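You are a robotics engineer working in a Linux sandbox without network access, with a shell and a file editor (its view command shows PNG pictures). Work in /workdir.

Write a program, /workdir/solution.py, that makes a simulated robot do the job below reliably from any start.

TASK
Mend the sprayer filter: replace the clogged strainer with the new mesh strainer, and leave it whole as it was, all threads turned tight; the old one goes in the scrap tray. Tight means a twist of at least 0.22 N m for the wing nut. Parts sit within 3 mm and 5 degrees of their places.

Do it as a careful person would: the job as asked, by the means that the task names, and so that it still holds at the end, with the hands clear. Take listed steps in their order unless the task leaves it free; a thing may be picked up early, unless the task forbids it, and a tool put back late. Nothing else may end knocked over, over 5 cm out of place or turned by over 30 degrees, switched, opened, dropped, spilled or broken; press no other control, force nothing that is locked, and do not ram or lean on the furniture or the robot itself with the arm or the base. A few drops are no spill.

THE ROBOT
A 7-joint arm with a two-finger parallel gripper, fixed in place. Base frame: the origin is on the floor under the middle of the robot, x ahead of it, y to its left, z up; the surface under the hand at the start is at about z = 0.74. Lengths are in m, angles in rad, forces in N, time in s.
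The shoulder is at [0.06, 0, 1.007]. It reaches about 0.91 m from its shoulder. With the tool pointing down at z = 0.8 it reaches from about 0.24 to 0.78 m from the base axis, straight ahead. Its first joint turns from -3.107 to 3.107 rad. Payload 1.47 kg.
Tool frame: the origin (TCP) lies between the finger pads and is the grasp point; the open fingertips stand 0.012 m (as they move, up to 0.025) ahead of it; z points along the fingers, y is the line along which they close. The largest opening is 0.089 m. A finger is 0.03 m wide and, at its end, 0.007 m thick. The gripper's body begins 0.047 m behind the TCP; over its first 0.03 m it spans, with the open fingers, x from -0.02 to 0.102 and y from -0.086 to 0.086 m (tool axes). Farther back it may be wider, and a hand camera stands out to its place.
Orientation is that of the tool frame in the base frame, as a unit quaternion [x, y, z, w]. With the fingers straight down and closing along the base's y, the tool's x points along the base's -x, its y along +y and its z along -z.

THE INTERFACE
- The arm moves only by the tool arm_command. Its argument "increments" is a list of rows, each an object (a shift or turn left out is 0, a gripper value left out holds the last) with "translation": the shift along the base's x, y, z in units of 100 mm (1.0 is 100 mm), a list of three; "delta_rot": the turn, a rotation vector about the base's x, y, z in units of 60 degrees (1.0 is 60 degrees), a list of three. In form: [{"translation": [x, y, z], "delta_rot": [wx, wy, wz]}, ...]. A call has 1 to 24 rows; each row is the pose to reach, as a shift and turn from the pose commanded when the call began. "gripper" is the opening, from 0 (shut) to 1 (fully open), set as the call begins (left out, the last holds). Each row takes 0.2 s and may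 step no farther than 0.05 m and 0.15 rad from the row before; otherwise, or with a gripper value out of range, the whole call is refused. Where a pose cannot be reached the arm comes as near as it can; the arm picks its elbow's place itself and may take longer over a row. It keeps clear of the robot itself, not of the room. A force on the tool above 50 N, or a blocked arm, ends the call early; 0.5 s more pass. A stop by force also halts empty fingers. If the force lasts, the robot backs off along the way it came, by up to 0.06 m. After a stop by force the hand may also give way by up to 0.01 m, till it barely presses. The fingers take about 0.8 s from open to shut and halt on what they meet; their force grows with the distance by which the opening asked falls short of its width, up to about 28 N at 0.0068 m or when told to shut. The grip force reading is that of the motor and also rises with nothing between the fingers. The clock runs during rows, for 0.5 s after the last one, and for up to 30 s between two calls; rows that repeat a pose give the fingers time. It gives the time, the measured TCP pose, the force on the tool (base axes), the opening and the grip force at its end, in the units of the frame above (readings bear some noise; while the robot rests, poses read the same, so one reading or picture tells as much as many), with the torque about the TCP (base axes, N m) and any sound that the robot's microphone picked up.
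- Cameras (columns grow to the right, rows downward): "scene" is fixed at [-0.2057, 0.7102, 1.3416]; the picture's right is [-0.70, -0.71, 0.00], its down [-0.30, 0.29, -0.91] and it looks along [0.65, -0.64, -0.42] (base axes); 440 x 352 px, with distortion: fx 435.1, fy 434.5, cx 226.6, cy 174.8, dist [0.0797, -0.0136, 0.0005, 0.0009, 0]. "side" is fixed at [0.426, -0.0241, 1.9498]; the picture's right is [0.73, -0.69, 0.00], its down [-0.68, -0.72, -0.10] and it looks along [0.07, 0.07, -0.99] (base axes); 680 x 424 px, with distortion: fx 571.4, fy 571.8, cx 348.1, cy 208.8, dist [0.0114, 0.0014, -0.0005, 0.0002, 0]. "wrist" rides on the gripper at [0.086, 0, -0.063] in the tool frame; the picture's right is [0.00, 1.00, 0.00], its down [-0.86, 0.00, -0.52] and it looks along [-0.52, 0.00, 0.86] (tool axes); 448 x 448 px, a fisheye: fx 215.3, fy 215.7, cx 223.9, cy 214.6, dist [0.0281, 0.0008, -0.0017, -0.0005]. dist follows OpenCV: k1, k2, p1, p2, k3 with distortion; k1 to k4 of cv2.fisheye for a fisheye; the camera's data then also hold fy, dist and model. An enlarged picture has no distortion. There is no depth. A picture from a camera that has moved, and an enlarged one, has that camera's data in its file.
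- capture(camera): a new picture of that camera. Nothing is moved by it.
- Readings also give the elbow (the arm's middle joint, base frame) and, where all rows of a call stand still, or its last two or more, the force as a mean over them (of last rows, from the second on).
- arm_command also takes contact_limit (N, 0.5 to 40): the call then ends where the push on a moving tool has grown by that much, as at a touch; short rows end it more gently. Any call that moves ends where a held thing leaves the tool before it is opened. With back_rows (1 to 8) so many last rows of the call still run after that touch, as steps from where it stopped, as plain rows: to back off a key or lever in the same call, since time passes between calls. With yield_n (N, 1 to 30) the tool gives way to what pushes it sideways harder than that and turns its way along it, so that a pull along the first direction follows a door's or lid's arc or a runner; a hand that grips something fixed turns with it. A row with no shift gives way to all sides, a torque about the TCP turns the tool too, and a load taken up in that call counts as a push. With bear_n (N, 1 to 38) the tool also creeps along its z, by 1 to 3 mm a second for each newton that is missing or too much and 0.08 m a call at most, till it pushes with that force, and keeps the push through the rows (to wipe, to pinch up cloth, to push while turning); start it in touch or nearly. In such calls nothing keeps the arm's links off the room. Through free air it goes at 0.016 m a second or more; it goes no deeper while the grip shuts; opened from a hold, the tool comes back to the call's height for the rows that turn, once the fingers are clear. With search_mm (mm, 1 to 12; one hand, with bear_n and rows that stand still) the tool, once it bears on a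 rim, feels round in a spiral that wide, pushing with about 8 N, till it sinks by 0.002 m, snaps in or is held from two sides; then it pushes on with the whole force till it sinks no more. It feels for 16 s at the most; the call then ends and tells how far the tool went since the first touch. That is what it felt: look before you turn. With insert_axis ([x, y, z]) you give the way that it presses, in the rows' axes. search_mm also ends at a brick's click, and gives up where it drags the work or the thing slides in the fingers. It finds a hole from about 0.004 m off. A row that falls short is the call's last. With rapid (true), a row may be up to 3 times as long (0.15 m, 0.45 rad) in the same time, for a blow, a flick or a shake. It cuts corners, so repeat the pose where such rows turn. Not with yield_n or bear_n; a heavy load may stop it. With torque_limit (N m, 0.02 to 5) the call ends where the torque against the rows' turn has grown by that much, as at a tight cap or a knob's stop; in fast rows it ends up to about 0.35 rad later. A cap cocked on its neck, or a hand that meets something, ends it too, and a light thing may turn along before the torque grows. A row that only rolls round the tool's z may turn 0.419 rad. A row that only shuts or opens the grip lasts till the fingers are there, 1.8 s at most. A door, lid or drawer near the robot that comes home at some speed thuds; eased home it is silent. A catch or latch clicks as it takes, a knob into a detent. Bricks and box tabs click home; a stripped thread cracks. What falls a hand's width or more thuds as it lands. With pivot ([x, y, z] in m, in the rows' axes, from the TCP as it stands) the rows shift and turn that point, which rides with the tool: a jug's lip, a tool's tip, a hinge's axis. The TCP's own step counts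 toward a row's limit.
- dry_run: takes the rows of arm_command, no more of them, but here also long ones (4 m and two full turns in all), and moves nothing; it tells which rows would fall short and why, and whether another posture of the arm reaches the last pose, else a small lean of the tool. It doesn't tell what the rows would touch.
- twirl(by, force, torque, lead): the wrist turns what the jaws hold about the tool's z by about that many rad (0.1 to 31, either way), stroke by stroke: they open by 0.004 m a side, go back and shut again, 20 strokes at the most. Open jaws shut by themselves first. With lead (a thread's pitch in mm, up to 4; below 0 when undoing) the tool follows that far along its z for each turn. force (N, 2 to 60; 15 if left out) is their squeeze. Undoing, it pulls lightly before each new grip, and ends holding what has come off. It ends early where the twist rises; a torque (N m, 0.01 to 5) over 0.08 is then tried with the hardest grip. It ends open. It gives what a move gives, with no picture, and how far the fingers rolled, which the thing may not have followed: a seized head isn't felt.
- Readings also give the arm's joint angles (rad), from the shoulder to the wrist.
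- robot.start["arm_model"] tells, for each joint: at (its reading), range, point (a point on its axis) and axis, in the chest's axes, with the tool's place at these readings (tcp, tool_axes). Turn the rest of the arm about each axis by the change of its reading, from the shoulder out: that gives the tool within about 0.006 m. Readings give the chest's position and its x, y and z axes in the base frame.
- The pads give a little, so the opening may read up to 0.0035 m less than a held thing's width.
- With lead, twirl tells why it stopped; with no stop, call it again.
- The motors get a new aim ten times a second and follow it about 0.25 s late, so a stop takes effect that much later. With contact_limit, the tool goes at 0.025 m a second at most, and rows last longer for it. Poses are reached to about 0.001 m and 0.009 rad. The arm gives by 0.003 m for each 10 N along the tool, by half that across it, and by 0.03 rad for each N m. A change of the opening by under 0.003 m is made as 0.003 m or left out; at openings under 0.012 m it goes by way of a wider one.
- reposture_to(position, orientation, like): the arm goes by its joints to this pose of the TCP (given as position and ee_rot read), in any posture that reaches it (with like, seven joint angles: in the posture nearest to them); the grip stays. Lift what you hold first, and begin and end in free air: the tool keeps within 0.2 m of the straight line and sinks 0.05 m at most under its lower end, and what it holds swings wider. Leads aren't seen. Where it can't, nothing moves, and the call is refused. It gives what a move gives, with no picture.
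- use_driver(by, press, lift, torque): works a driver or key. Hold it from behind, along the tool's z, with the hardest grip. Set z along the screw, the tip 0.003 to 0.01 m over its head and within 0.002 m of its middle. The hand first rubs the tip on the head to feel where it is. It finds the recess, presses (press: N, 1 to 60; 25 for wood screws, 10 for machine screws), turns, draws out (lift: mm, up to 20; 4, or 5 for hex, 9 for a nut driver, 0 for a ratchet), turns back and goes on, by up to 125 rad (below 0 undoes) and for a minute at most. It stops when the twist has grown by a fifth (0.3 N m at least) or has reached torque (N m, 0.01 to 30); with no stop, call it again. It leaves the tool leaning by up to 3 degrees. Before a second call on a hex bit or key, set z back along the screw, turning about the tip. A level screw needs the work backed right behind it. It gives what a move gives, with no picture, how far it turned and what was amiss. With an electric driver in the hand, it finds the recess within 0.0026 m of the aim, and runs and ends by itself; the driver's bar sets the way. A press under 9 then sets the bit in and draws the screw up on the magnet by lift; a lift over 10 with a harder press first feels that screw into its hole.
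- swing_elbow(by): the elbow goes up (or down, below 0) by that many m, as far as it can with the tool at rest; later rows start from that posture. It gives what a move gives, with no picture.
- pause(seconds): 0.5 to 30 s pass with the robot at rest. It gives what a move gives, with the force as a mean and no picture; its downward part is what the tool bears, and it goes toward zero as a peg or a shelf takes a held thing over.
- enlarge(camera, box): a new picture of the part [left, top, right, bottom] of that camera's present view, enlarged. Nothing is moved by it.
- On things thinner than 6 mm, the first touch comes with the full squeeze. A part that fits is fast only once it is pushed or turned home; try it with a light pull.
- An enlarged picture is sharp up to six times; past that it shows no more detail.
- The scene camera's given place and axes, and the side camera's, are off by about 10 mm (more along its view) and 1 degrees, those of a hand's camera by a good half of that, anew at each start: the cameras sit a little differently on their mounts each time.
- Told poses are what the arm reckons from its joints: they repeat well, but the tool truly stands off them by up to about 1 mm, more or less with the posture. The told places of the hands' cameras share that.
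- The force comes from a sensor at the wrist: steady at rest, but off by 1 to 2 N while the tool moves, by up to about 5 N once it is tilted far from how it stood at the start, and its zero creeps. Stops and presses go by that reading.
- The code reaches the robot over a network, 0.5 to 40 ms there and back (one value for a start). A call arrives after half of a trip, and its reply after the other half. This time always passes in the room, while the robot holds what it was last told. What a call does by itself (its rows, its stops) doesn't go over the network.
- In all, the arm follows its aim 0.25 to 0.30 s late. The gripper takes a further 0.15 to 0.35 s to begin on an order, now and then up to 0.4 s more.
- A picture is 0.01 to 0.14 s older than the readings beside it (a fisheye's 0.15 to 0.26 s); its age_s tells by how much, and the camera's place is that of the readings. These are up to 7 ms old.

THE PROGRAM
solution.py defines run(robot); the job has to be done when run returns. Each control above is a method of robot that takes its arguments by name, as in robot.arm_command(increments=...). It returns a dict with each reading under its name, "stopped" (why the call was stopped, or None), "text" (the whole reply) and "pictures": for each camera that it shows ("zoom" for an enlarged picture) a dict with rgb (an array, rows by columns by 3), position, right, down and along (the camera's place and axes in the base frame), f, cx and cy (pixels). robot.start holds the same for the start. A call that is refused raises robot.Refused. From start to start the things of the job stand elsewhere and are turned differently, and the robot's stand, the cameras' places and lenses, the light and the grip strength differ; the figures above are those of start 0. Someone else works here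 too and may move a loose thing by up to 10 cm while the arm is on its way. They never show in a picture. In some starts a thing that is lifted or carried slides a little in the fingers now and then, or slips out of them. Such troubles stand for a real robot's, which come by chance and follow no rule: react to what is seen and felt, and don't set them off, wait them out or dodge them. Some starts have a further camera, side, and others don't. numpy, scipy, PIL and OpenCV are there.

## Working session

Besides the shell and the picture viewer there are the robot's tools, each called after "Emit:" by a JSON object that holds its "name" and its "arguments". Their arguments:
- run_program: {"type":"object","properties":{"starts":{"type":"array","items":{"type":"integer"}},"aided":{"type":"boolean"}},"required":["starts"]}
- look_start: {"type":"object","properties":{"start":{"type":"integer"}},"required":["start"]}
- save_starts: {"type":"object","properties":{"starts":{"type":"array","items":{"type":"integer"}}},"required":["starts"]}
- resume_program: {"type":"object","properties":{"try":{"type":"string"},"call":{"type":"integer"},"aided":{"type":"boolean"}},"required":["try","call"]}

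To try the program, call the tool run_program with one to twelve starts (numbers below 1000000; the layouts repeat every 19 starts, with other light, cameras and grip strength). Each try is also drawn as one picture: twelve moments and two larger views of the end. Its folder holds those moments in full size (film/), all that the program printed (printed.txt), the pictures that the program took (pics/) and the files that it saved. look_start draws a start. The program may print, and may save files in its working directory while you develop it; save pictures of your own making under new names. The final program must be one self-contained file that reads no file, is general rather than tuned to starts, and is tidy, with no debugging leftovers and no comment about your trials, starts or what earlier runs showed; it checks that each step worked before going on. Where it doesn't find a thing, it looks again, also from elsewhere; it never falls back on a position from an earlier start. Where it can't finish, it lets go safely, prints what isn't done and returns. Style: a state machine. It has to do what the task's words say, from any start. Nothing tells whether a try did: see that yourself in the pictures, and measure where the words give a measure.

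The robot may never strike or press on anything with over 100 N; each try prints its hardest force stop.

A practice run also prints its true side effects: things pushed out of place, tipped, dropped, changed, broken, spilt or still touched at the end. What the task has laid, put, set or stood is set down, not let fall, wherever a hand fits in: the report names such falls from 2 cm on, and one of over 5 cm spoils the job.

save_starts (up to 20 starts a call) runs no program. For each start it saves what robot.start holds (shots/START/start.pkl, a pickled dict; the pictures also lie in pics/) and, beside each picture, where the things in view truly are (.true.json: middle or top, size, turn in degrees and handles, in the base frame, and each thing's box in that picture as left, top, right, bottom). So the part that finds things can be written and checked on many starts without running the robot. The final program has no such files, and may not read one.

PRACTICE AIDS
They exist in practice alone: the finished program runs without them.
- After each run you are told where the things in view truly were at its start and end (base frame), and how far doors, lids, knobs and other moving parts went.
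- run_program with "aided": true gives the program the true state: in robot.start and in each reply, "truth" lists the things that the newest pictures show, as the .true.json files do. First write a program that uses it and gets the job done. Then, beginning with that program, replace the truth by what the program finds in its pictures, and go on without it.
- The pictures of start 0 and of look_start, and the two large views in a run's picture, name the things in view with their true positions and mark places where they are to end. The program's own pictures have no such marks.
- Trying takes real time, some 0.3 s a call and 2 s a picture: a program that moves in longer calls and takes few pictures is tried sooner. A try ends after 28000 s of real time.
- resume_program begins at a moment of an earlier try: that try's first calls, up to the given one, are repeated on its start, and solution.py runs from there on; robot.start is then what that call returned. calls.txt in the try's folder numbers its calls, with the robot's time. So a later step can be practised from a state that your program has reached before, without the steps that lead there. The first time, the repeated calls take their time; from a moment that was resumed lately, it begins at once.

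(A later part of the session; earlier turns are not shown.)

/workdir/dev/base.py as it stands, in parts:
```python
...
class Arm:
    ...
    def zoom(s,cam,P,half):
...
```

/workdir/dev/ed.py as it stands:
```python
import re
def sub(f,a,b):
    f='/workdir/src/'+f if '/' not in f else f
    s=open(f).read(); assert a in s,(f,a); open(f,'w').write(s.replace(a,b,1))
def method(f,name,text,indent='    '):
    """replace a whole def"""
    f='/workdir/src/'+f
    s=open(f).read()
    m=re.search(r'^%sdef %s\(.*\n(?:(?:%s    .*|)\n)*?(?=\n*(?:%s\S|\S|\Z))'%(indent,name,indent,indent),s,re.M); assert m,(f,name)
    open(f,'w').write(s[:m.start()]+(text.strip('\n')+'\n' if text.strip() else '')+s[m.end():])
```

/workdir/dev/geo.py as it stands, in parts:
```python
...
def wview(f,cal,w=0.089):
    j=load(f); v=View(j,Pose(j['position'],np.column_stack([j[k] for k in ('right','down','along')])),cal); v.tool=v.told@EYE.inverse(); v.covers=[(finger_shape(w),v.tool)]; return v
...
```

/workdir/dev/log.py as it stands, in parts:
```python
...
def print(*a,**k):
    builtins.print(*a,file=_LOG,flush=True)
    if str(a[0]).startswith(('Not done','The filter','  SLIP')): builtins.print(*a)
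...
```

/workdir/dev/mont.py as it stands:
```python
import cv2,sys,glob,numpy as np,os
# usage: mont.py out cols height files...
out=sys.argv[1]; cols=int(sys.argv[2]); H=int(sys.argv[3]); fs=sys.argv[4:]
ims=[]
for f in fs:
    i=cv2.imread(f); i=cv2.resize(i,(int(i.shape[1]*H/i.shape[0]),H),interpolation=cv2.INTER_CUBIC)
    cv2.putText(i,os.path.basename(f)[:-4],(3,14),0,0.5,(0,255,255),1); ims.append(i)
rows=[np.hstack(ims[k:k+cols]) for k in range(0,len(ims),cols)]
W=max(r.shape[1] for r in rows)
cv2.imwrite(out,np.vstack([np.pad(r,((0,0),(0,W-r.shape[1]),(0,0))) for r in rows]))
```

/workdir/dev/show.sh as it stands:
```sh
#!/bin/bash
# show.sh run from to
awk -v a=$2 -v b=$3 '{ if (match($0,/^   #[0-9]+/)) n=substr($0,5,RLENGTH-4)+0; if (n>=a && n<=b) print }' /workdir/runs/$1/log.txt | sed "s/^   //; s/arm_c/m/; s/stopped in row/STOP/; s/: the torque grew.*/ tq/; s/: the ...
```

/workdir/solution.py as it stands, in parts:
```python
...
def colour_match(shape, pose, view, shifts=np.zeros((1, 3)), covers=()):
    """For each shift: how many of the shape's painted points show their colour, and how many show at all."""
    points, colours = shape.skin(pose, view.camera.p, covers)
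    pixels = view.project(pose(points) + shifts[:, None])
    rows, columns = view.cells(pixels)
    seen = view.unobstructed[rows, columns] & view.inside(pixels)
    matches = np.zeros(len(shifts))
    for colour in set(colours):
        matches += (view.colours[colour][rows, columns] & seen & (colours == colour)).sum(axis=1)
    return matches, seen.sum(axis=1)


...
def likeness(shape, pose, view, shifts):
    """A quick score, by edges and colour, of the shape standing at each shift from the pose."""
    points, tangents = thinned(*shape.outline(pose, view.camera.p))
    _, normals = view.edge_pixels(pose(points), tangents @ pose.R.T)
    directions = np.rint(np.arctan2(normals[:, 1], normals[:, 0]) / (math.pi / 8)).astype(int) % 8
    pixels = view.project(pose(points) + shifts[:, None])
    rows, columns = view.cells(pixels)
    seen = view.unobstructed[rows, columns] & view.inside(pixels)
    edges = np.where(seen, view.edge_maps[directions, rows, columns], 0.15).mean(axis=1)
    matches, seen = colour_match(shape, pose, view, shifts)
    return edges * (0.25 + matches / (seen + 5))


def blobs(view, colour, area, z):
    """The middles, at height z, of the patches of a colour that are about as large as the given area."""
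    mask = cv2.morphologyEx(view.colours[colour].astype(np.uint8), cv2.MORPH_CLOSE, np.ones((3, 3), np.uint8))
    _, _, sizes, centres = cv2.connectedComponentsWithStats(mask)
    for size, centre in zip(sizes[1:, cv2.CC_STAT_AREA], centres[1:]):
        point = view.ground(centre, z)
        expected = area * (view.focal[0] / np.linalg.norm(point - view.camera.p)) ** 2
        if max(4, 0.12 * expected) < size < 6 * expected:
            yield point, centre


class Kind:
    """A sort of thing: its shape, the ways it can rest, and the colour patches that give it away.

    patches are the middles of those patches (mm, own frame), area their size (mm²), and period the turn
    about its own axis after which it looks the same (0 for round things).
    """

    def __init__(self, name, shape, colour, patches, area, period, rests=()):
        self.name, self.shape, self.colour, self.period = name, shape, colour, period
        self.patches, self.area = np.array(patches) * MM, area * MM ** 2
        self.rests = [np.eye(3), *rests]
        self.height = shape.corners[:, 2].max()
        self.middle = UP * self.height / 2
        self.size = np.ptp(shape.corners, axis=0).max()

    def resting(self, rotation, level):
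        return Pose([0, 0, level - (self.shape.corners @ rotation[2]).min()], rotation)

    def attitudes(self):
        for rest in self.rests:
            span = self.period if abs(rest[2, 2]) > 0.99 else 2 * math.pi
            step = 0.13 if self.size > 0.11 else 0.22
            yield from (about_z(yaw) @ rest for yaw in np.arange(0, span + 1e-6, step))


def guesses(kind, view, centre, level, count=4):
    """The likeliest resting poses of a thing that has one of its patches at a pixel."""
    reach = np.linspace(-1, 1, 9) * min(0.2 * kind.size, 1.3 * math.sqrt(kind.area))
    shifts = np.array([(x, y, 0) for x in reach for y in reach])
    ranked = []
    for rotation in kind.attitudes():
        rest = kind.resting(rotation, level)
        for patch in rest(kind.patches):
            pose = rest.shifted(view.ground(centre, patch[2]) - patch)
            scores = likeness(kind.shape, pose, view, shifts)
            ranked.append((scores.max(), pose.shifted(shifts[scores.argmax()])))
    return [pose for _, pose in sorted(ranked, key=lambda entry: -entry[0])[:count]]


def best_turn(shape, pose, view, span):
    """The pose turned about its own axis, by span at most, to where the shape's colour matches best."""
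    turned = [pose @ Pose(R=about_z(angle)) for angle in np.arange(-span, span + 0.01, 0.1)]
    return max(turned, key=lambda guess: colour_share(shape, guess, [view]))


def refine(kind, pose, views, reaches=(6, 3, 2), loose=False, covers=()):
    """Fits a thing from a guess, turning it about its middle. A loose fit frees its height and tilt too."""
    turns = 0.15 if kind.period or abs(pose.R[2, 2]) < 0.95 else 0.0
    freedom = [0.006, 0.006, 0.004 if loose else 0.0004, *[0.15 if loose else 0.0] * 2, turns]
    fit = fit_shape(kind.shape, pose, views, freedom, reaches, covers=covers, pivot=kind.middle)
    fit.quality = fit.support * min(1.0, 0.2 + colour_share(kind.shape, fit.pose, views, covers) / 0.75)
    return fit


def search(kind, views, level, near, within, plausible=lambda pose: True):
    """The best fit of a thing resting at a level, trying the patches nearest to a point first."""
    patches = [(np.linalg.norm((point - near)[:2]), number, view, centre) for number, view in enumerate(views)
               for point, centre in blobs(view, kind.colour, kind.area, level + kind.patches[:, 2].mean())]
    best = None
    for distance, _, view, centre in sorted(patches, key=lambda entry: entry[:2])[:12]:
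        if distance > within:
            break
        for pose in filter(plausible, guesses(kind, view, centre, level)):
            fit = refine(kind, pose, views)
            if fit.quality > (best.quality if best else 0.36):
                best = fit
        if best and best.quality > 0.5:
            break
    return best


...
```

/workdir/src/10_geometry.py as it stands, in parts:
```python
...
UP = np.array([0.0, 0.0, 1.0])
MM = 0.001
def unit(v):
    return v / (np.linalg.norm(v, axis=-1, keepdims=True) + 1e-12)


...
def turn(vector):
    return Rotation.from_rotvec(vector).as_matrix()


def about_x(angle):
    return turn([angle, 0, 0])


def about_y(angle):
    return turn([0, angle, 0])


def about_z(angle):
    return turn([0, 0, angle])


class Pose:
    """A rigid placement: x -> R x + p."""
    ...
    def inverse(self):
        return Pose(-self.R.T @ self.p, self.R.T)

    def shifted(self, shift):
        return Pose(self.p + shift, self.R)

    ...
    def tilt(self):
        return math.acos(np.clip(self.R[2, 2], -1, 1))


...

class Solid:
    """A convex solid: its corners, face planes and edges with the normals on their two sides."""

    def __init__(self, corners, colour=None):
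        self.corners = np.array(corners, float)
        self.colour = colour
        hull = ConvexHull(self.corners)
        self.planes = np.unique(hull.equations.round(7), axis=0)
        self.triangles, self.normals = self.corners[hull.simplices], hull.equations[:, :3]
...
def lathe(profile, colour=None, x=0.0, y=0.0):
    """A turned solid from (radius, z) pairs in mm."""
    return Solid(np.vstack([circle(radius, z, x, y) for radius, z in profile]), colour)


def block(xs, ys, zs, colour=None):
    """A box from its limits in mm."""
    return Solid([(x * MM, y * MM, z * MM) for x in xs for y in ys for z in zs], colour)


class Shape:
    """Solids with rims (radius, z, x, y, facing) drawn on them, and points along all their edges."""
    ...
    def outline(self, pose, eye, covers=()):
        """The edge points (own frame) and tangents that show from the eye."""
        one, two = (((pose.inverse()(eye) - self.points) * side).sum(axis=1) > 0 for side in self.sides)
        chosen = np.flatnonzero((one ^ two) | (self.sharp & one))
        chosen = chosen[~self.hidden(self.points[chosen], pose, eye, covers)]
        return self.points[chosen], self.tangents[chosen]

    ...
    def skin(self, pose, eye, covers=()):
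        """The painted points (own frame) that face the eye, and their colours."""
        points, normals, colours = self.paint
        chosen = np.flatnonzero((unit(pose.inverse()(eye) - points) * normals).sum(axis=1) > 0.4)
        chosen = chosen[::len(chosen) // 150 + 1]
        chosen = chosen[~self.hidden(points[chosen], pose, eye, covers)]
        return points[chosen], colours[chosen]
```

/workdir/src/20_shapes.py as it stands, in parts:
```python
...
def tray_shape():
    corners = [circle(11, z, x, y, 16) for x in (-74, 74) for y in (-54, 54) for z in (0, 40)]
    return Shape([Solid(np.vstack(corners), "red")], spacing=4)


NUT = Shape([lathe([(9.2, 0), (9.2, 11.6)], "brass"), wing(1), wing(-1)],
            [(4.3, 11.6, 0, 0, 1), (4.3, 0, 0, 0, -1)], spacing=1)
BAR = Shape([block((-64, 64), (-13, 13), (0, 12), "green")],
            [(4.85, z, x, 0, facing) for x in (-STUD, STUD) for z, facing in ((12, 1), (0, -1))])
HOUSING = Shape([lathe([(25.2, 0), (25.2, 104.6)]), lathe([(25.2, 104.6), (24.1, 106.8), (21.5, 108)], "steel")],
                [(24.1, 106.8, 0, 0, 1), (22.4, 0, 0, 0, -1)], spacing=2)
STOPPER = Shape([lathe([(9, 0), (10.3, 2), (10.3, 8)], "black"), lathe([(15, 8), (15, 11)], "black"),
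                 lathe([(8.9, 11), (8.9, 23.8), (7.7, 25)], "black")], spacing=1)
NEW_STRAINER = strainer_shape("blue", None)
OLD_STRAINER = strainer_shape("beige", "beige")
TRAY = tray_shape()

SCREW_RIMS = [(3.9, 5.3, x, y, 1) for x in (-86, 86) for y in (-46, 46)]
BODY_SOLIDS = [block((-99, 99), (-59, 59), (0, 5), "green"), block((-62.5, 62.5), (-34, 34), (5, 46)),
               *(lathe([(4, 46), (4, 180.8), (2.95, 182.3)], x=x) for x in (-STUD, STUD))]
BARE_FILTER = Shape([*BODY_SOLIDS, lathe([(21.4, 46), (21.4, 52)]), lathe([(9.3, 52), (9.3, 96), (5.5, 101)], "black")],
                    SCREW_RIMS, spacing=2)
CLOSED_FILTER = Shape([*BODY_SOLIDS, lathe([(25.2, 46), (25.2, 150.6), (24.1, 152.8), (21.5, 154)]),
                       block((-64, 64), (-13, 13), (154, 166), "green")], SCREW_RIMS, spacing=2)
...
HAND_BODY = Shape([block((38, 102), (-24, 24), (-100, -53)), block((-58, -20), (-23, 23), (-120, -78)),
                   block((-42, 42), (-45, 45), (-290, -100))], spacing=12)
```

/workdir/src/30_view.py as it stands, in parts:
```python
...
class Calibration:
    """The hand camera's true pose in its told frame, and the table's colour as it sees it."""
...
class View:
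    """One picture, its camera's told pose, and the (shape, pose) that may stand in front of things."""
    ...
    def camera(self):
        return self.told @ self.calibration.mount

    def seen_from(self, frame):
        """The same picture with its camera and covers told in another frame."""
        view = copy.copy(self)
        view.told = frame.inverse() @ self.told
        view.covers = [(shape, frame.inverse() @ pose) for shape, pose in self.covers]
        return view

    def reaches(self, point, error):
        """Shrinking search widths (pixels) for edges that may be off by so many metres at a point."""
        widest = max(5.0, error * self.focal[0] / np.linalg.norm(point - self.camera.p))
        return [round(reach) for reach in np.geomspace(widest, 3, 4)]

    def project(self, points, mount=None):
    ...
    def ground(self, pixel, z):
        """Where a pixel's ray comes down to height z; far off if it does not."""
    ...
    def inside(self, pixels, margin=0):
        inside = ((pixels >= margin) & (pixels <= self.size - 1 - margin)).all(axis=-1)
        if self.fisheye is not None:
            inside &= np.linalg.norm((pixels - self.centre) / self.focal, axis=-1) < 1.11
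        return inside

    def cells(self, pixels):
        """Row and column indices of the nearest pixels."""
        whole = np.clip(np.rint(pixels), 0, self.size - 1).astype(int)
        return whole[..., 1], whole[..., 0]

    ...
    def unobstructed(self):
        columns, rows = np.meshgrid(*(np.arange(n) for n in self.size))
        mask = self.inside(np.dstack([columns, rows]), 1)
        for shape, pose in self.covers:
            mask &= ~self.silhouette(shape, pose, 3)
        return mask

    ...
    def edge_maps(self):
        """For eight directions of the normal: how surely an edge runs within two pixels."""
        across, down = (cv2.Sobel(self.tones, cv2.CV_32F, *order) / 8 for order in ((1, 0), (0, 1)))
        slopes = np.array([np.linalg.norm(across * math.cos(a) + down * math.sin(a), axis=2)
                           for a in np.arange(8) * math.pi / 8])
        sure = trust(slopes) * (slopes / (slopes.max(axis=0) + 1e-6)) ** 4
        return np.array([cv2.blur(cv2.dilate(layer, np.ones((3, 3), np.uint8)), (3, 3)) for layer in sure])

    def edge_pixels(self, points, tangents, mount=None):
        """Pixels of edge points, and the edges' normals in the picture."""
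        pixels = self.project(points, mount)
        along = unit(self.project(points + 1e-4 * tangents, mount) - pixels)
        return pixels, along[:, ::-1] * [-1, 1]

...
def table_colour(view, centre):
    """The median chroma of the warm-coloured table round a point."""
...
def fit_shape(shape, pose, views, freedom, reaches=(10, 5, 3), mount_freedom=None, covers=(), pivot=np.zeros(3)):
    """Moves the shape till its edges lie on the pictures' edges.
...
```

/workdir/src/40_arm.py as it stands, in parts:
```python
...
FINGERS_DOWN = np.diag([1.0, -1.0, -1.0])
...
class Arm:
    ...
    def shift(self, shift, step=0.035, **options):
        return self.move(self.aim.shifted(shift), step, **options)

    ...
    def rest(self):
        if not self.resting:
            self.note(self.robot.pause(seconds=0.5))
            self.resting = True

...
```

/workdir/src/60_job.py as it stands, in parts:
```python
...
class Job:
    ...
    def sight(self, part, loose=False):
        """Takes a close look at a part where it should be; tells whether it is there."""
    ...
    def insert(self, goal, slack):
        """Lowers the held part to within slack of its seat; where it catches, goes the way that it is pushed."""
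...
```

View /workdir/dev/a.png

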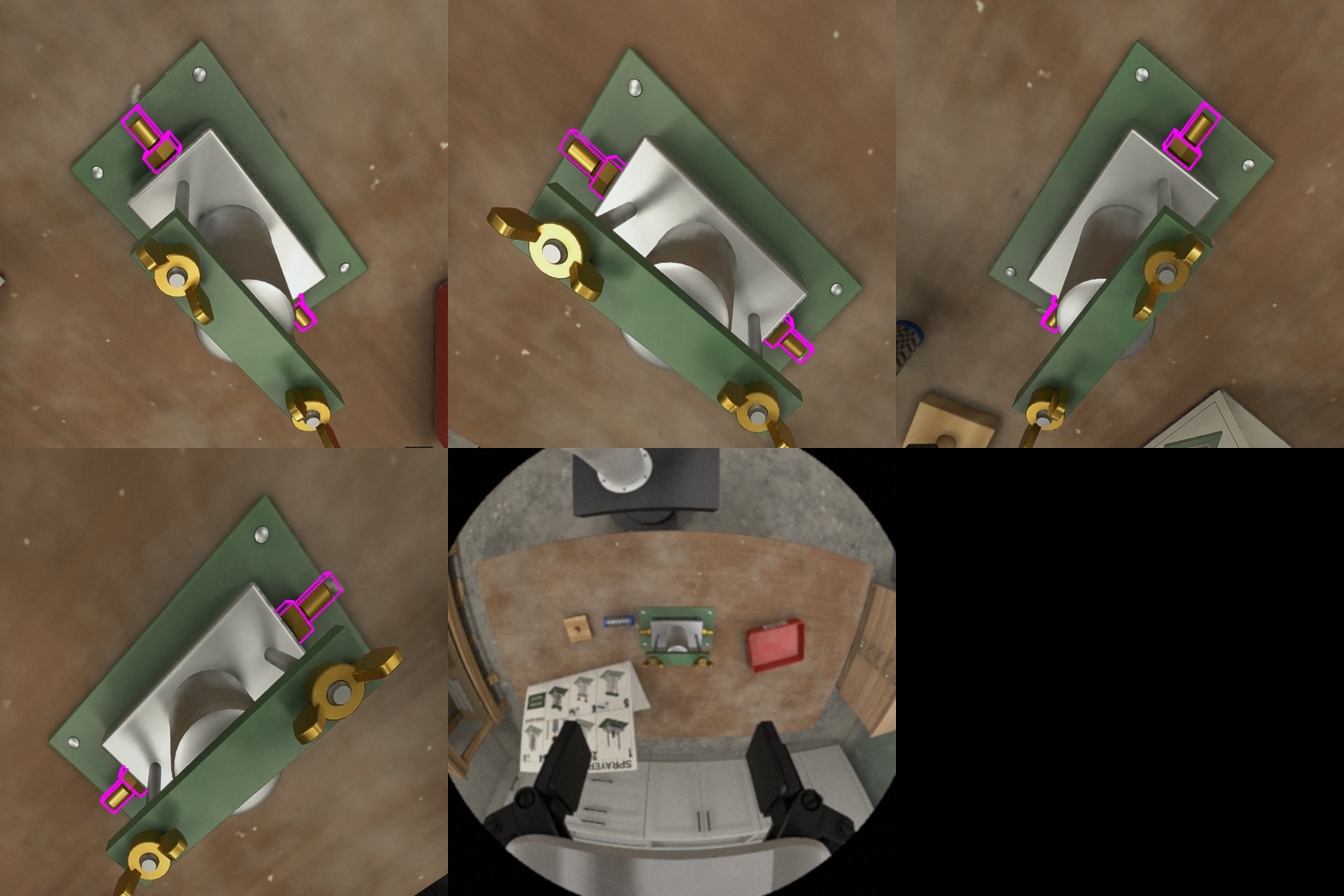

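```bash
cd /workdir && cp -r src dev/src_023 && cat > dev/e5.py <<'E'
import sys; sys.path.insert(0,'/workdir/dev')
from ed import *
# ---- geometry
sub('10_geometry.py','''class Solid:''','''def angle_between(one, other):
    return math.acos(np.clip(unit(one) @ unit(other), -1, 1))


class Solid:''')
sub('10_geometry.py','''        return math.acos(np.clip(self.R[2, 2], -1, 1))''','''        return angle_between(self.R[:, 2], UP)''')
# ---- shapes
sub('20_shapes.py','''TRAY = tray_shape()
''','''TRAY = tray_shape()
TRAY_WALLS = Shape([*(block((x, x + 6), (-65, 65), (0, 40)) for x in (-85, 79)),
                    *(block((-85, 85), (y, y + 6), (0, 40)) for y in (-65, 59)),
                    block((-85, 85), (-65, 65), (0, 3))], spacing=20)
''')
sub('20_shapes.py','''BARE_FILTER = Shape([*BODY_SOLIDS, lathe([(21.4, 46), (21.4, 52)]), lathe([(9.3, 52), (9.3, 96), (5.5, 101)], "black")],
                    SCREW_RIMS, spacing=2)''','''HOSE_TAILS = [block((-74, 74), (-10, 10), (15, 35)), block((-95, 95), (-6, 6), (19, 31))]
SPIGOT = [lathe([(21.4, 46), (21.4, 52)]), lathe([(9.3, 52), (9.3, 96), (5.5, 101)])]
BARE_FILTER = Shape([*BODY_SOLIDS, *HOSE_TAILS, *SPIGOT], spacing=10)''')
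sub('20_shapes.py','''block((-42, 42), (-45, 45), (-290, -100))], spacing=12)''','''block((-42, 42), (-45, 45), (-290, -100))], spacing=12)
WRIST_JOINTS = Shape([lathe([(125, -300), (125, -200)]), lathe([(80, -300), (80, -200)])], spacing=25)''')
# ---- view
sub('30_view.py','''    def reaches(self, point, error):''','''    def coarse(self, point, step):
        """The picture shrunk, if need be, till so many metres at a point are three pixels."""
        scale = 3 * np.linalg.norm(point - self.camera.p) / (step * self.focal[0])
        if self.fisheye is not None or scale >= 1:
            return self
        rgb = cv2.resize(self.rgb, None, fx=scale, fy=scale, interpolation=cv2.INTER_AREA)
        picture = dict(zip(("f", "fy", "cx", "cy"), scale * np.array([*self.focal, *self.centre])), rgb=rgb)
        return View(picture, self.told, self.calibration, self.covers)

    def reaches(self, point, error):''')
E
python3 dev/e5.py
cat > src/35_search.py <<'E'
# ---------------------------------------------------------------- searching for things

SEEN = 0.4
PADS = np.array([0, 0, 0.018])


def thinned(*columns, count=70):
    picks = np.unique(np.linspace(0, len(columns[0]) - 1, count).astype(int)) if len(columns[0]) else []
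    return [column[picks] for column in columns]


def grid(xs, ys, zs):
    return np.array([(x, y, z) for x in xs for y in ys for z in zs], float)


def colour_match(shape, pose, view, shifts=np.zeros((1, 3)), covers=()):
    """For each shift: how many of the shape's painted points show their colour, and how many show at all."""
    points, colours = shape.skin(pose, view.camera.p, covers)
    pixels = view.project(pose(points) + shifts[:, None])
    rows, columns = view.cells(pixels)
    seen = view.unobstructed[rows, columns] & view.inside(pixels)
    matches = np.zeros(len(shifts))
    for colour in set(colours):
        matches += (view.colours[colour][rows, columns] & seen & (colours == colour)).sum(axis=1)
    return matches, seen.sum(axis=1)


def colour_share(shape, pose, views, covers=()):
    """How much of the shape's paint shows its colour; a half if next to none of it is in sight."""
    matches, seen = np.sum([colour_match(shape, pose, view, covers=covers) for view in views], axis=0)
    return float((matches[0] + 1.5) / (seen[0] + 3))


def likeness(shape, pose, view, shifts):
    """A quick score, by edges and colour, of the shape standing at each shift from the pose."""
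    points, tangents = thinned(*shape.outline(pose, view.camera.p))
    _, normals = view.edge_pixels(pose(points), tangents @ pose.R.T)
    directions = np.rint(np.arctan2(normals[:, 1], normals[:, 0]) / (math.pi / 8)).astype(int) % 8
    pixels = view.project(pose(points) + shifts[:, None])
    rows, columns = view.cells(pixels)
    seen = view.unobstructed[rows, columns] & view.inside(pixels)
    edges = np.where(seen, view.edge_maps[directions, rows, columns], 0.15).mean(axis=1)
    matches, seen = colour_match(shape, pose, view, shifts)
    return edges * (0.25 + (matches + 2) / (seen + 5))


def likeliest(shape, poses, views, shifts, count):
    """The best few of the poses, each at its best shift."""
    ranked = []
    for pose in poses:
        scores = sum(likeness(shape, pose, view, shifts) for view in views)
        ranked.append((scores.max(), pose.shifted(shifts[scores.argmax()])))
    return [pose for _, pose in sorted(ranked, key=lambda entry: -entry[0])[:count]]


def blobs(view, colour, area, z):
    """The middles, at height z, of the patches of a colour that are about as large as the given area."""
    mask = cv2.morphologyEx(view.colours[colour].astype(np.uint8), cv2.MORPH_CLOSE, np.ones((3, 3), np.uint8))
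    _, _, sizes, centres = cv2.connectedComponentsWithStats(mask)
    for size, centre in zip(sizes[1:, cv2.CC_STAT_AREA], centres[1:]):
        point = view.ground(centre, z)
        expected = area * (view.focal[0] / np.linalg.norm(point - view.camera.p)) ** 2
        if max(4, 0.12 * expected) < size < 6 * expected:
            yield point, centre


class Kind:
    """A sort of thing: its shape, the ways it can rest, and the colour patches that give it away.

    patches are the middles of those patches (mm, own frame), area their size (mm²), period the turn about
    its own axis after which it looks the same (0 for round things), and tilts those it can rest at (degrees).
    """

    def __init__(self, name, shape, colour, patches, area, period, tilts=(0,)):
        self.name, self.shape, self.colour, self.period = name, shape, colour, period
        self.patches, self.area = np.array(patches) * MM, area * MM ** 2
        self.tilts = np.radians(tilts)
        self.height = shape.corners[:, 2].max()
        self.middle = UP * self.height / 2
        self.size = np.ptp(shape.corners, axis=0).max()

    def resting(self, rotation, level):
        """The pose so turned, with its middle over the origin and its lowest corner at the level."""
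        return Pose([*-(rotation @ self.middle)[:2], level - (self.shape.corners @ rotation[2]).min()], rotation)

    def attitudes(self):
        step = 0.13 if self.size > 0.11 else 0.22
        for tilt in self.tilts:
            span = 2 * math.pi if math.sin(tilt) > 0.1 else self.period
            yield from (about_z(yaw) @ about_x(tilt) for yaw in np.arange(0, span + 1e-6, step))


def guesses(kind, view, centre, level):
    """The likeliest resting poses of a thing that has one of its patches at a pixel."""
    reach = np.linspace(-1, 1, 9) * min(0.2 * kind.size, 1.3 * math.sqrt(kind.area))
    rests = [kind.resting(rotation, level) for rotation in kind.attitudes()]
    poses = [rest.shifted(view.ground(centre, patch[2]) - patch) for rest in rests for patch in rest(kind.patches)]
    return likeliest(kind.shape, poses, [view], grid(reach, reach, [0]), 4)


def best_turn(shape, pose, view, span):
    """The pose turned about its own axis, by span at most, to where the shape's colour matches best."""
    turned = [pose @ Pose(R=about_z(angle)) for angle in np.arange(-span, span + 0.01, 0.1)]
    return max(turned, key=lambda guess: colour_share(shape, guess, [view]))


def rated(fit, shape, views, covers=()):
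    fit.quality = fit.support * min(1.0, 0.2 + colour_share(shape, fit.pose, views, covers) / 0.75)
    return fit


def refine(kind, pose, views, error=0.0, loose=False, covers=()):
    """Fits a thing from a guess, turning it about its middle. A loose fit frees its height and tilt too."""
    turns = 0.15 if kind.period or abs(pose.R[2, 2]) < 0.95 else 0.0
    freedom = [0.006, 0.006, 0.004 if loose else 0.0004, *[0.15 if loose else 0.0] * 2, turns]
    reaches = views[0].reaches(pose(kind.middle), error) if error else (6, 3, 2)
    fit = fit_shape(kind.shape, pose, views, freedom, reaches, covers=covers, pivot=kind.middle)
    return rated(fit, kind.shape, views, covers)


def best_of(fits):
    return max(filter(None, fits), key=lambda fit: fit.quality, default=None)


def search(kind, views, level, near, within, plausible=lambda pose: True, covers=()):
    """The best fit of a thing resting at a level, trying the patches nearest to a point first."""
    patches = [(np.linalg.norm((point - near)[:2]), number, view, centre) for number, view in enumerate(views)
               for point, centre in blobs(view, kind.colour, kind.area, level + kind.patches[:, 2].mean())]
    best = None
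    for distance, _, view, centre in sorted(patches, key=lambda entry: entry[:2])[:24]:
        if distance > within or (best and best.quality > 0.5):
            break
        poses = filter(plausible, guesses(kind, view, centre, level))
        best = best_of([best, *(refine(kind, pose, views, covers=covers) for pose in poses)])
    return best if best and best.quality > 0.33 else None


def examine(kind, pose, views, covers):
    """Settles from close-ups how a thing rests that is known to be about at a pose."""
    middle = pose(kind.middle)
    level = pose(kind.shape.corners)[:, 2].min()
    rests = [kind.resting(rotation, level).shifted(middle * [1, 1, 0]) for rotation in kind.attitudes()]
    steps = np.linspace(-9, 9, 7) * MM
    coarse = [view.coarse(middle, 2.5 * MM) for view in views]
    poses = [pose, *likeliest(kind.shape, rests, coarse, grid(steps, steps, steps[1::2] / 1.5), 5)]
    return best_of(refine(kind, guess, views, 4 * MM, True, covers) for guess in poses)


def in_hand(kind, hold, view):
    """Fits of a held part (tool frame): from where it should be, and from wherever it may have slid or swung."""
    swung = [Pose(PADS, about_y(pitch)) @ hold.shifted(-PADS) for pitch in np.linspace(-0.6, 0.6, 15)]
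    shifts = grid(np.arange(-12, 13, 2), [0], np.arange(-6, 37, 2)) * MM
    poses = likeliest(kind.shape, swung, [view.coarse(PADS, 2 * MM)], shifts, 3)
    freedom = [0.004, 0.0003, 0.004, 0.005, 0.08, 0.1 if kind.shape is NUT else 0]
    reaches = view.reaches(PADS, 3 * MM)
    fits = [fit_shape(kind.shape, pose, [view], freedom, reaches, pivot=pose.inverse()(PADS)) for pose in [hold, *poses]]
    firm, *moved = (rated(fit, kind.shape, [view]) for fit in fits)
    return firm, best_of(moved)
E
cat > src/37_kinds.py <<'E'
class Grip:
    """How a part is taken (mm): how far along it, how wide it is there, and the opening to go in with.

    For a standing part, along is the TCP's place. For a lying one it is the place that the pads meet, and
    depth how far under the part's axis they reach.
    """

    def __init__(self, along, width, opening, depth=0):
        self.along, self.width, self.opening, self.depth = along * MM, width * MM, opening * MM, depth * MM


class PartKind(Kind):
    """A kind of loose part, its grips from the top and from the side, and the tilt from which it rights itself."""

    def __init__(self, *kind, top, side, steady, reversible=False):
        super().__init__(*kind)
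        self.top, self.side, self.steady, self.reversible = top, side, steady, reversible


STRAINER_HANDLING = {"top": Grip(84, 28, 50), "side": Grip(54, 27, 46, 12), "steady": 0.15, "reversible": True}
FILTER = Kind("filter", CLOSED_FILTER, "green", [(0, 0, 30)], 9000, math.pi)
SCRAP_TRAY = Kind("scrap tray", TRAY, "red", [(0, 0, 25)], 22000, math.pi)
MESH_STRAINER = PartKind("mesh strainer", NEW_STRAINER, "blue", [(0, 0, 73), (0, 0, 3)], 400, 0, (0, 90),
                         **STRAINER_HANDLING)
CLOGGED_STRAINER = PartKind("clogged strainer", OLD_STRAINER, "beige", [(0, 0, 73), (0, 0, 38)], 900, 0, (0, 90),
                            **STRAINER_HANDLING)
STRAINER_STOPPER = PartKind("stopper", STOPPER, "black", [(0, 0, 14)], 700, 0, (0, 58, 117, 180),
                            top=Grip(38, 17.8, 40), side=Grip(9.5, 30, 48, 11), steady=0.4)
FILTER_HOUSING = PartKind("housing", HOUSING, "steel", [(0, 0, 107), (0, 0, 54)], 1700, 0, (0, 90, 180),
                          top=Grip(98, 50.7, 74), side=Grip(80, 50.7, 70, 15), steady=0.15)
CLAMP_BAR = PartKind("clamp bar", BAR, "green", [(0, 0, 10)], 3300, math.pi, (0, 90),
                     top=Grip(26.8, 26, 48), side=Grip(6, 12, 30, -4), steady=0.9, reversible=True)
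WING_NUT = PartKind("wing nut", NUT, "brass", [(0, 0, 12)], 520, math.pi, (0, 90, 117),
                    top=Grip(27.5, 18.5, 36), side=Grip(20, 39.5, 56, 8), steady=0.55)
E
cat > dev/t13.py <<'E'
exec(open('/workdir/dev/geo.py').read())
import re
# in-hand search on recorded close-ups, with wrong expectations
def holds(d):
    L=open(d+'log.txt').read().split('\n'); zs=sorted(glob.glob(d+'pics/*zoom.png')); k=-1; w=0
    l=[x for x in L if 'FILTER' in x][-1]; n=[float(x) for x in re.findall(r'-?\d+\.?\d*',l)]
    cal=Calibration(); cal.mount=Pose(np.array(n[6:9])*MM,turn(np.radians(n[9:12])))
    f0=d+'pics/000_wrist.png'; v=wview(f0,cal); cal.wood=table_colour(v,np.array([*v.tool.p[:2],0.74]))
    for x in L:
        if 'enlarge' in x: k+=1
        m=re.search(r' w(\d+\.\d)',x)
        if m: w=float(m[1])
        m=re.match(r'  HOLD (.*) d ',x)
        if m:
            v=wview(zs[k],cal,round(w/1000,3)); yield m[1],v.seen_from(v.tool),zs[k]
K={k.name:k for k in (MESH_STRAINER,CLOGGED_STRAINER,STRAINER_STOPPER,FILTER_HOUSING,CLAMP_BAR,WING_NUT)}
def dev(a,b):
    q=b.inverse()(PADS); return np.r_[(a(q)-PADS)[[0,2]]*1000,np.degrees(Rotation.from_matrix(a.R@b.R.T).as_rotvec()[1])]
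if __name__=='__main__':
  rng=np.random.default_rng(1)
  for s in sys.argv[1:]:
    for name,v,f in holds(f'/workdir/runs/{s}/'):
        k=K[name]; h=Pose(UP*k.top.along,FINGERS_DOWN)
        if k is WING_NUT: h=best_turn(NUT,h,v,0.5)
        t=time.time(); a,b=in_hand(k,h,v); t=time.time()-t
        p=rng.uniform(-.3,.3)*(rng.random()<.5); sh=np.array([rng.uniform(-4,4),0,-rng.uniform(3,12)])*MM
        h2=Pose(PADS+sh,about_y(p))@h.shifted(-PADS); c,e=in_hand(k,h2,v)
        np.set_printoptions(precision=1)
        print(f[-12:-9],name[:7],'%.2f'%a.quality,dev(a.pose,h),'%.2f'%b.quality,dev(b.pose,h),'|',dev(h2,h),'%.2f %.2f'%(c.quality,e.quality),dev(e.pose,h),'%.1fs'%t)
E
python3 dev/t13.py 023_start6 023_start3 | sed 's/  */ /g'
```

```text
136 wing nu 0.38 [ 6.1 -4.5 4.3] 0.65 [-1.4 2.2 -2.4] | [ -2.8 -11.5 0. ] 0.25 0.77 [ 0.1 0.5 -1.2] 0.1s
139 wing nu 0.68 [-0.4 1. -1.1] 0.69 [-0.3 1. -1. ] | [ 2.6 -6.7 -6.5] 0.42 0.69 [-0.3 0.9 -1.1] 0.2s
229 wing nu 0.80 [-0.1 0.9 2.7] 0.80 [-0.2 1. 2. ] | [ 2. -7.8 1.7] 0.37 0.79 [-0.1 1. 2.5] 0.1s
232 wing nu 0.76 [-0.1 1. 2. ] 0.56 [-0.9 1.8 1.2] | [-1.6 -7.1 0. ] 0.37 0.76 [-0.2 1. 2.1] 0.1s
245 clamp b 0.90 [-1. -1.4 -0.5] 0.90 [-1. -1.4 -0.5] | [ -2.4 -5.4 -12.6] 0.50 0.90 [-1. -1.4 -0.5] 0.2s
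250 clamp b 0.88 [-0.8 -1.6 -0.4] 0.88 [-0.8 -1.6 -0.4] | [ -0.1 -11.8 8.6] 0.69 0.88 [-0.8 -1.6 -0.4] 0.1s
264 housing 0.24 [-1.5 0.3 0.6] 0.72 [-3.5 28.4 3.1] | [ 0.3 -5.5 0. ] 0.18 0.72 [-3.5 28.3 3. ] 0.2s
269 housing 0.29 [ 5.3 0.6 14.4] 0.65 [ 5.4 26.4 25.3] | [ 0.1 -4. 0. ] 0.25 0.66 [ 7. 25.5 23.7] 0.2s
274 housing 0.25 [ 5. 1. 14.6] 0.65 [ 5.4 26.3 25.3] | [ 0.9 -11.3 0. ] 0.22 0.65 [ 5.4 26.3 25.3] 0.1s
279 housing 0.25 [ 5.8 -0.3 13.5] 0.67 [ 6.8 25.6 23.6] | [-0.3 -3.6 0. ] 0.27 0.64 [ 5.2 26.5 25.1] 0.2s
284 housing 0.26 [ 5.2 0.6 14. ] 0.65 [ 5.3 26.3 25.1] | [ 0.7 -5.3 0. ] 0.30 0.66 [ 6.8 25.5 23.6] 0.1s
290 housing 0.29 [ 5.2 1. 14.5] 0.65 [ 6.8 25.6 23.6] | [ 0.1 -9.8 0. ] 0.22 0.64 [ 5.3 26.3 25. ] 0.1s
295 housing 0.26 [ 5.2 0.6 14. ] 0.65 [ 5.2 26.3 24.9] | [ 1.5 -10.1 0. ] 0.22 0.65 [ 6.7 25.5 23.4] 0.1s
138 wing nu 0.43 [ 6.9 -3.9 3.3] 0.45 [ 7.4 -4.1 3.7] | [-2.5 -3.7 0. ] 0.27 0.38 [-13.3 13.4 -7.9] 0.1s
141 wing nu 0.42 [ 7.8 -4.6 3.7] 0.34 [-9.8 10.4 -4.2] | [ 3. -7.2 0. ] 0.21 0.33 [-4.5 5.8 -1.9] 0.1s
223 wing nu 0.80 [ 1.3 -0.5 1.8] 0.81 [ 1.2 -0.4 1.5] | [ 1.2 -9.5 -7.8] 0.37 0.81 [ 1.2 -0.4 1.4] 0.1s
227 wing nu 0.75 [ 1.3 -0.5 1.9] 0.75 [ 1.1 -0.4 1.8] | [-2.3 -8.8 11.5] 0.48 0.74 [ 0.9 -0.1 1.3] 0.2s
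240 clamp b 0.89 [ 1.2 0.1 -0.4] 0.89 [ 1.2 0.1 -0.4] | [-2.8 -7.3 0. ] 0.54 0.89 [ 1.2 0.1 -0.4] 0.1s
243 clamp b 0.90 [ 1.1 0.1 -0.4] 0.90 [ 1.1 0.1 -0.5] | [ 0.7 -3.2 13.6] 0.44 0.90 [ 1.1 0.1 -0.5] 0.2s
257 housing 0.70 [-1.9 -0.1 3. ] 0.63 [-4.6 0.7 5.1] | [ 2.6 -11. 0. ] 0.45 0.64 [-4.8 0.8 5.2] 0.1s
261 housing 0.67 [ 0.5 -0.8 0.9] 0.67 [-2.5 0.2 3.2] | [ 2.1 -4.9 5.5] 0.67 0.67 [-2.5 0.2 3.2] 0.2s
274 stopper 0.63 [ 1.2 -0.8 -0.8] 0.63 [ 1.2 -0.7 -0.9] | [ 2.6 -4.5 11.4] 0.63 0.63 [ 1.1 -0.7 -0.9] 0.2s
278 stopper 0.66 [ 1. -0.6 -0.8] 0.66 [ 1. -0.6 -0.9] | [ 1.5 -4.6 -4.3] 0.66 0.65 [ 1. -0.5 -0.8] 0.1s
292 clogged 0.71 [ 0.9 -0.3 -0.5] 0.71 [ 0.8 -0.3 -0.5] | [-1.9 -6.8 -3.6] 0.43 0.71 [ 0.8 -0.2 -0.4] 0.2s
295 clogged 0.79 [ 1.1 -0.5 -0.6] 0.40 [ 5.2 17.7 -13.1] | [-1. -9.5 0. ] 0.43 0.79 [ 1. -0.5 -0.6] 0.1s
311 mesh st 0.81 [ 1.4 -1.1 -0.5] 0.81 [ 1.4 -1.1 -0.5] | [ 2.9 -8.7 5.3] 0.55 0.81 [ 1.4 -1.1 -0.5] 0.1s
316 mesh st 0.79 [ 1.5 -1.2 -0.6] 0.79 [ 1.5 -1.2 -0.6] | [ 0.3 -4.8 10.7] 0.51 0.79 [ 1.5 -1.2 -0.5] 0.2s
337 stopper 0.65 [ 1.7 -0.2 -0.8] 0.65 [ 1.8 -0.3 -0.3] | [-1.9 -3.7 17.1] 0.28 0.65 [ 1.7 -0.2 -0.6] 0.1s
341 stopper 0.62 [ 1.7 -0.2 -1. ] 0.62 [ 1.7 -0.2 -0.8] | [ 1.6 -4.2 0. ] 0.58 0.62 [ 1.8 -0.3 -0.7] 0.1s
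424 housing 0.66 [ 0.8 -0.8 0.6] 0.67 [-2.1 0.1 2.9] | [ 1.3 -7.1 -4.3] 0.34 0.67 [-2. 0.1 2.9] 0.2s
```

```bash
cd /workdir && python3 dev/mont.py dev/a.png 4 350 runs/023_start6/pics/136_zoom.png runs/023_start3/pics/138_zoom.png runs/023_start3/pics/141_zoom.png runs/023_start3/pics/223_zoom.png; dev/show.sh 023_start3 50 118 100 | grep -v "g: " | head -50 | cut -c1-90 | awk 'NR<14 || NR>40'
```

```text
 SIGHT wing nut seated (520.9 166.3 909.6 y109.5 t0.8) d(tool) [ 0.38 -0.64 -0.27] dyaw -0
#52 t82 m1 (520.6 167.5 979.4 y-70.6 t0.1) F [ 0.1 -0.3 -0.2] Tz -0.01 w49.9 
#53 t85 m11 (520.4 168.0 936.3 y-70.6 t0.1) F [ 0.1 -0.5 0. ] Tz -0.01 w49.9 {cl: 5} 
#55 t89 m8 (520.2 168.0 937.2 y110.4 t0.4) F [-1.5 0.3 -0.2] Tz 0.03 w18.7 
#57 t92 m8 (520.8 168.2 937.6 y-69.7 t0.4) F [0. 0. 0.] Tz 0.0 w49.9 
#59 t96 m8 (519.6 168.4 938.6 y110.2 t0.4) F [-3.7 1.1 2. ] Tz -0.04 w18.7 
#61 t100 m8 (520.9 167.6 938.4 y-70.0 t0.3) F [-0.2 0. 0.3] Tz 0.0 w49.9 
#63 t103 m8 (519.7 168.3 938.8 y110.4 t0.2) F [-2.5 1.9 -0.1] Tz -0.05 w18.7 
#65 t107 m8 (520.8 167.9 938.6 y-69.6 t0.1) F [ 0.3 0.6 -0.3] Tz -0.02 w49.9 
#67 t110 m8 (520.0 168.2 939.2 y110.4 t0.5) F [-2.8 1.5 0.1] Tz -0.04 w18.7 
#68 t111 m1 (520.1 168.2 939.2 y110.5 t0.5) F [-0.5 3.7 -7.4] Tz -0.01 w18.7 
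#69 t112 m1 (520.1 168.2 939.2 y110.5 t0.5) F [-2.6 1.8 0.1] Tz 0.0 w18.7 
#71 t115 m8 (520.1 167.7 939.1 y-69.6 t0.2) F [ 0.5 -0.6 -0.4] Tz -0.01 w49.9 
 HOLD wing nut d [-0.14 -0.35 1.51] rot [ 0.06 -0.91 -2.45] sup 0.68
STATE PARK wing nut #113
#114 t177 m18 (381.9 197.9 826.8 y30.1 t0.1) F [ 0.3 0.3 -0.3] Tz -0.01 w18.5 
 HOLD wing nut d [ 0.97 -0.22 0.53] rot [ 0.2 -1.83 -2.85] sup 0.33
#117 t181 m11 (382.3 197.8 773.8 y30.1 t0.2) F [ 0.1 0.2 -0.1] Tz -0.01 w18.5 {cl: 4} 
#118 t182 m9 (382.0 197.9 770.2 y30.1 t0.2) F [-0.1 0.3 0.4] Tz -0.01 w18.5 {cl: 2.5} STOP
```

View /workdir/dev/a.png

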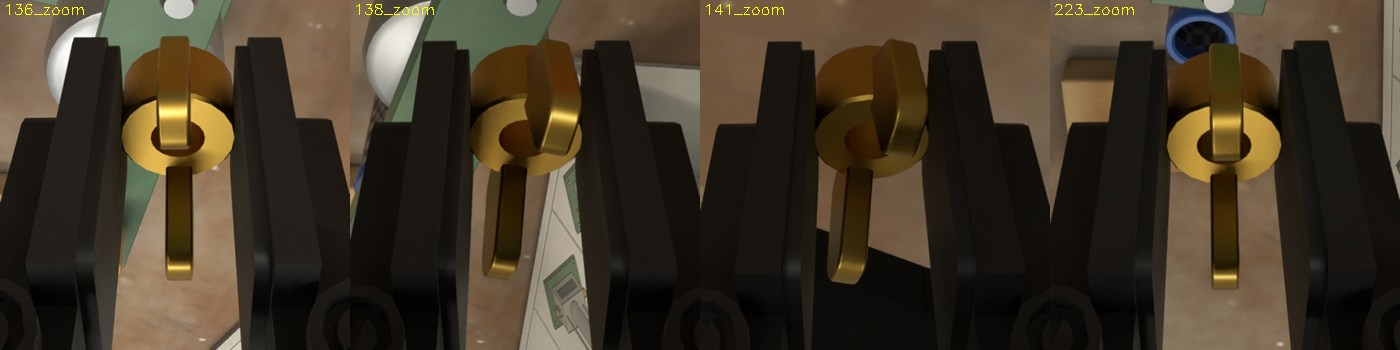

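```bash
cd /workdir && cat > dev/e6.py <<'E'
import sys; sys.path.insert(0,'/workdir/dev')
from ed import *
method('35_search.py','best_turn','''
def spins(kind, pose, span):
    """The pose turned about its own axis by up to span, unless the thing is round or the fingers square it."""
    angles = np.arange(-span, span + 0.01, 0.125) if kind.shape is NUT else [0]
    return [pose @ Pose(R=about_z(angle)) for angle in angles]


def aligned(kind, pose, view, span):
    """The likeliest of those turns, within a few millimetres of the pose."""
    steps = np.array([-2, 0, 2]) * MM
    coarse = view.coarse(pose(kind.middle), 2 * MM)
    turned, = likeliest(kind.shape, spins(kind, pose, span), [coarse], grid(steps, steps, steps), 1)
    return Pose(pose.p, turned.R)
''','')
method('35_search.py','in_hand','''
def in_hand(kind, hold, view):
    """Fits a held part (tool frame) where it should be, or else wherever it has slid or swung to."""
    swung = [Pose(PADS, about_y(pitch)) @ pose.shifted(-PADS)
             for pose in spins(kind, hold, 0.5)[::2] for pitch in np.linspace(-0.6, 0.6, 15)]
    shifts = grid(np.arange(-12, 13, 2), [0], np.arange(-6, 37, 2)) * MM
    poses = [aligned(kind, hold, view, 0.5), *likeliest(kind.shape, swung, [view.coarse(PADS, 2 * MM)], shifts, 3)]
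    freedom = [0.004, 0.0003, 0.004, 0.005, 0.08, 0.1 if kind.shape is NUT else 0]
    reaches = view.reaches(PADS, 3 * MM)
    firm, *others = (rated(fit_shape(kind.shape, pose, [view], freedom, reaches, pivot=pose.inverse()(PADS)),
                           kind.shape, [view]) for pose in poses)
    moved = best_of(others)
    return moved if moved.quality > firm.quality + 0.06 else firm
''','')
s=open('/workdir/dev/t13.py').read()
s=s.replace("        if k is WING_NUT: h=best_turn(NUT,h,v,0.5)\n","").replace("a,b=in_hand","a=b=in_hand").replace("c,e=in_hand","c=e=in_hand")
s=s[:s.index("        np.set_print")]+'''        np.set_printoptions(precision=1); N+=1
        bad=lambda f:(abs(dev(f.pose,h))>[3,2.5,4]).any() or f.quality<0.5
        if bad(a) or bad(e): print(s,f[-12:-9],name[:7],'%.2f'%a.quality,dev(a.pose,h),'|',dev(h2,h),'%.2f'%e.quality,dev(e.pose,h),'%.1fs'%t)
  print(N)
'''
s=s.replace("  rng=np","  N=0; rng=np")
open('/workdir/dev/t13.py','w').write(s)
E
python3 dev/e6.py; python3 dev/t13.py $(ls runs | grep 023) | sed 's/  */ /g'
```

```text
023_start10 296 clogged 0.79 [ 0.9 -1. -0.7] | [ 0.1 -9.8 0. ] 0.47 [ 0.1 -8.9 4.2] 0.2s
023_start10 376 housing 0.70 [ 0. -1. 0.6] | [-2.8 -7.3 0. ] 0.62 [-5.4 0.3 5.5] 0.2s
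023_start11 222 wing nu 0.70 [ 0.9 -0.8 -1. ] | [-1.9 -3.7 17.1] 0.39 [ 3.3 -4.1 18.5] 0.4s
023_start11 332 stopper 0.70 [ 0.8 -0.5 -0.3] | [ -2.1 -10.6 -10.7] 0.29 [ -3.7 -9.7 -12.3] 0.1s
023_start11 360 housing 0.71 [ 0.3 -1.2 0.7] | [ 1. -9.2 0. ] 0.45 [-1.8 -6.8 4. ] 0.2s
023_start3 292 clogged 0.71 [ 0.9 -0.3 -0.5] | [ 1.4 -8.1 -16. ] 0.50 [ 14.3 29.5 -29. ] 0.2s
023_start3 295 clogged 0.79 [ 1.1 -0.5 -0.6] | [-2.8 -7.6 0. ] 0.46 [ 0.7 -7.3 -0.1] 0.2s
023_start3 424 housing 0.66 [ 0.8 -0.8 0.6] | [ -3.3 -8.4 -13.1] 0.47 [-6.6 1.6 6.4] 0.2s
023_start5 273 housing 0.69 [-1. -0.9 0.9] | [-0.6 -3.7 0. ] 0.68 [-3.8 0.1 3.1] 0.2s
023_start5 384 housing 0.70 [-0.3 -0.5 0.5] | [ -0.8 -11.5 4.1] 0.70 [-3.3 0.7 2.7] 0.2s
023_start6 229 wing nu 0.80 [-0.2 1. 2. ] | [ -1.8 -11.2 0. ] 0.50 [-20. 11.1 39.2] 0.5s
023_start6 232 wing nu 0.76 [-0.2 1.1 1.8] | [-2.6 -7.4 0.5] 0.52 [-19. 10.4 37.9] 0.4s
023_start6 264 housing 0.72 [-3.5 28.4 3.1] | [-2.7 -7. 0. ] 0.72 [-3.5 28.4 3. ] 0.2s
023_start6 269 housing 0.65 [ 5.4 26.4 25.3] | [-1. -9.1 0. ] 0.66 [ 6.8 25.7 23.8] 0.2s
023_start6 274 housing 0.65 [ 5.4 26.3 25.3] | [ 0.3 -6.8 -10.2] 0.65 [ 5.4 26.3 25.3] 0.2s
023_start6 279 housing 0.67 [ 6.8 25.6 23.6] | [ 1.5 -10.5 0. ] 0.67 [ 6.8 25.6 23.5] 0.2s
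023_start6 284 housing 0.65 [ 5.3 26.3 25.1] | [ 2.5 -11.8 0. ] 0.65 [ 5.2 26.3 25.1] 0.2s
023_start6 290 housing 0.65 [ 6.8 25.6 23.6] | [ -0.9 -8.5 -10.4] 0.64 [ 5.2 26.4 25.1] 0.2s
023_start6 295 housing 0.65 [ 5.2 26.3 24.9] | [-0.2 -8.8 -8.6] 0.65 [ 5.2 26.3 24.9] 0.2s
023_start8 253 housing 0.64 [-2.4 -0.5 0.8] | [ 1.5 -7.8 7.5] 0.64 [-5.3 0.6 3.1] 0.2s
023_start8 256 housing 0.66 [-3.8 -0. 2. ] | [-0.7 -7.4 0. ] 0.62 [-5.7 0.2 3.8] 0.2s
023_start8 361 housing 0.52 [-1. -1.5 0.5] | [-1.6 -8.7 0. ] 0.55 [-3.7 -0.5 2.8] 0.2s
023_start8 364 housing 0.66 [-1. -1.5 0.4] | [-2.6 -3.6 -4.9] 0.68 [-4. -0.4 2.7] 0.2s
023_start9 271 housing 0.72 [-1.5 -0.5 0.9] | [ 0.5 -11.2 5.1] 0.74 [-4.3 0.5 3.1] 0.2s
023_start9 274 housing 0.60 [-1.5 -0.5 0.9] | [ 3.5 -8.3 0. ] 0.61 [-4.5 0.7 3.2] 0.2s
023_start9 381 housing 0.71 [-0.9 -1.9 0.9] | [ -0.5 -10.3 -8.5] 0.74 [-3.2 -1.2 3. ] 0.2s
023_start9 429 wing nu 0.73 [ 0.9 -2.6 -1. ] | [-2.1 -5.7 0. ] 0.74 [ 0.8 -2.6 -1. ] 0.5s
167
```

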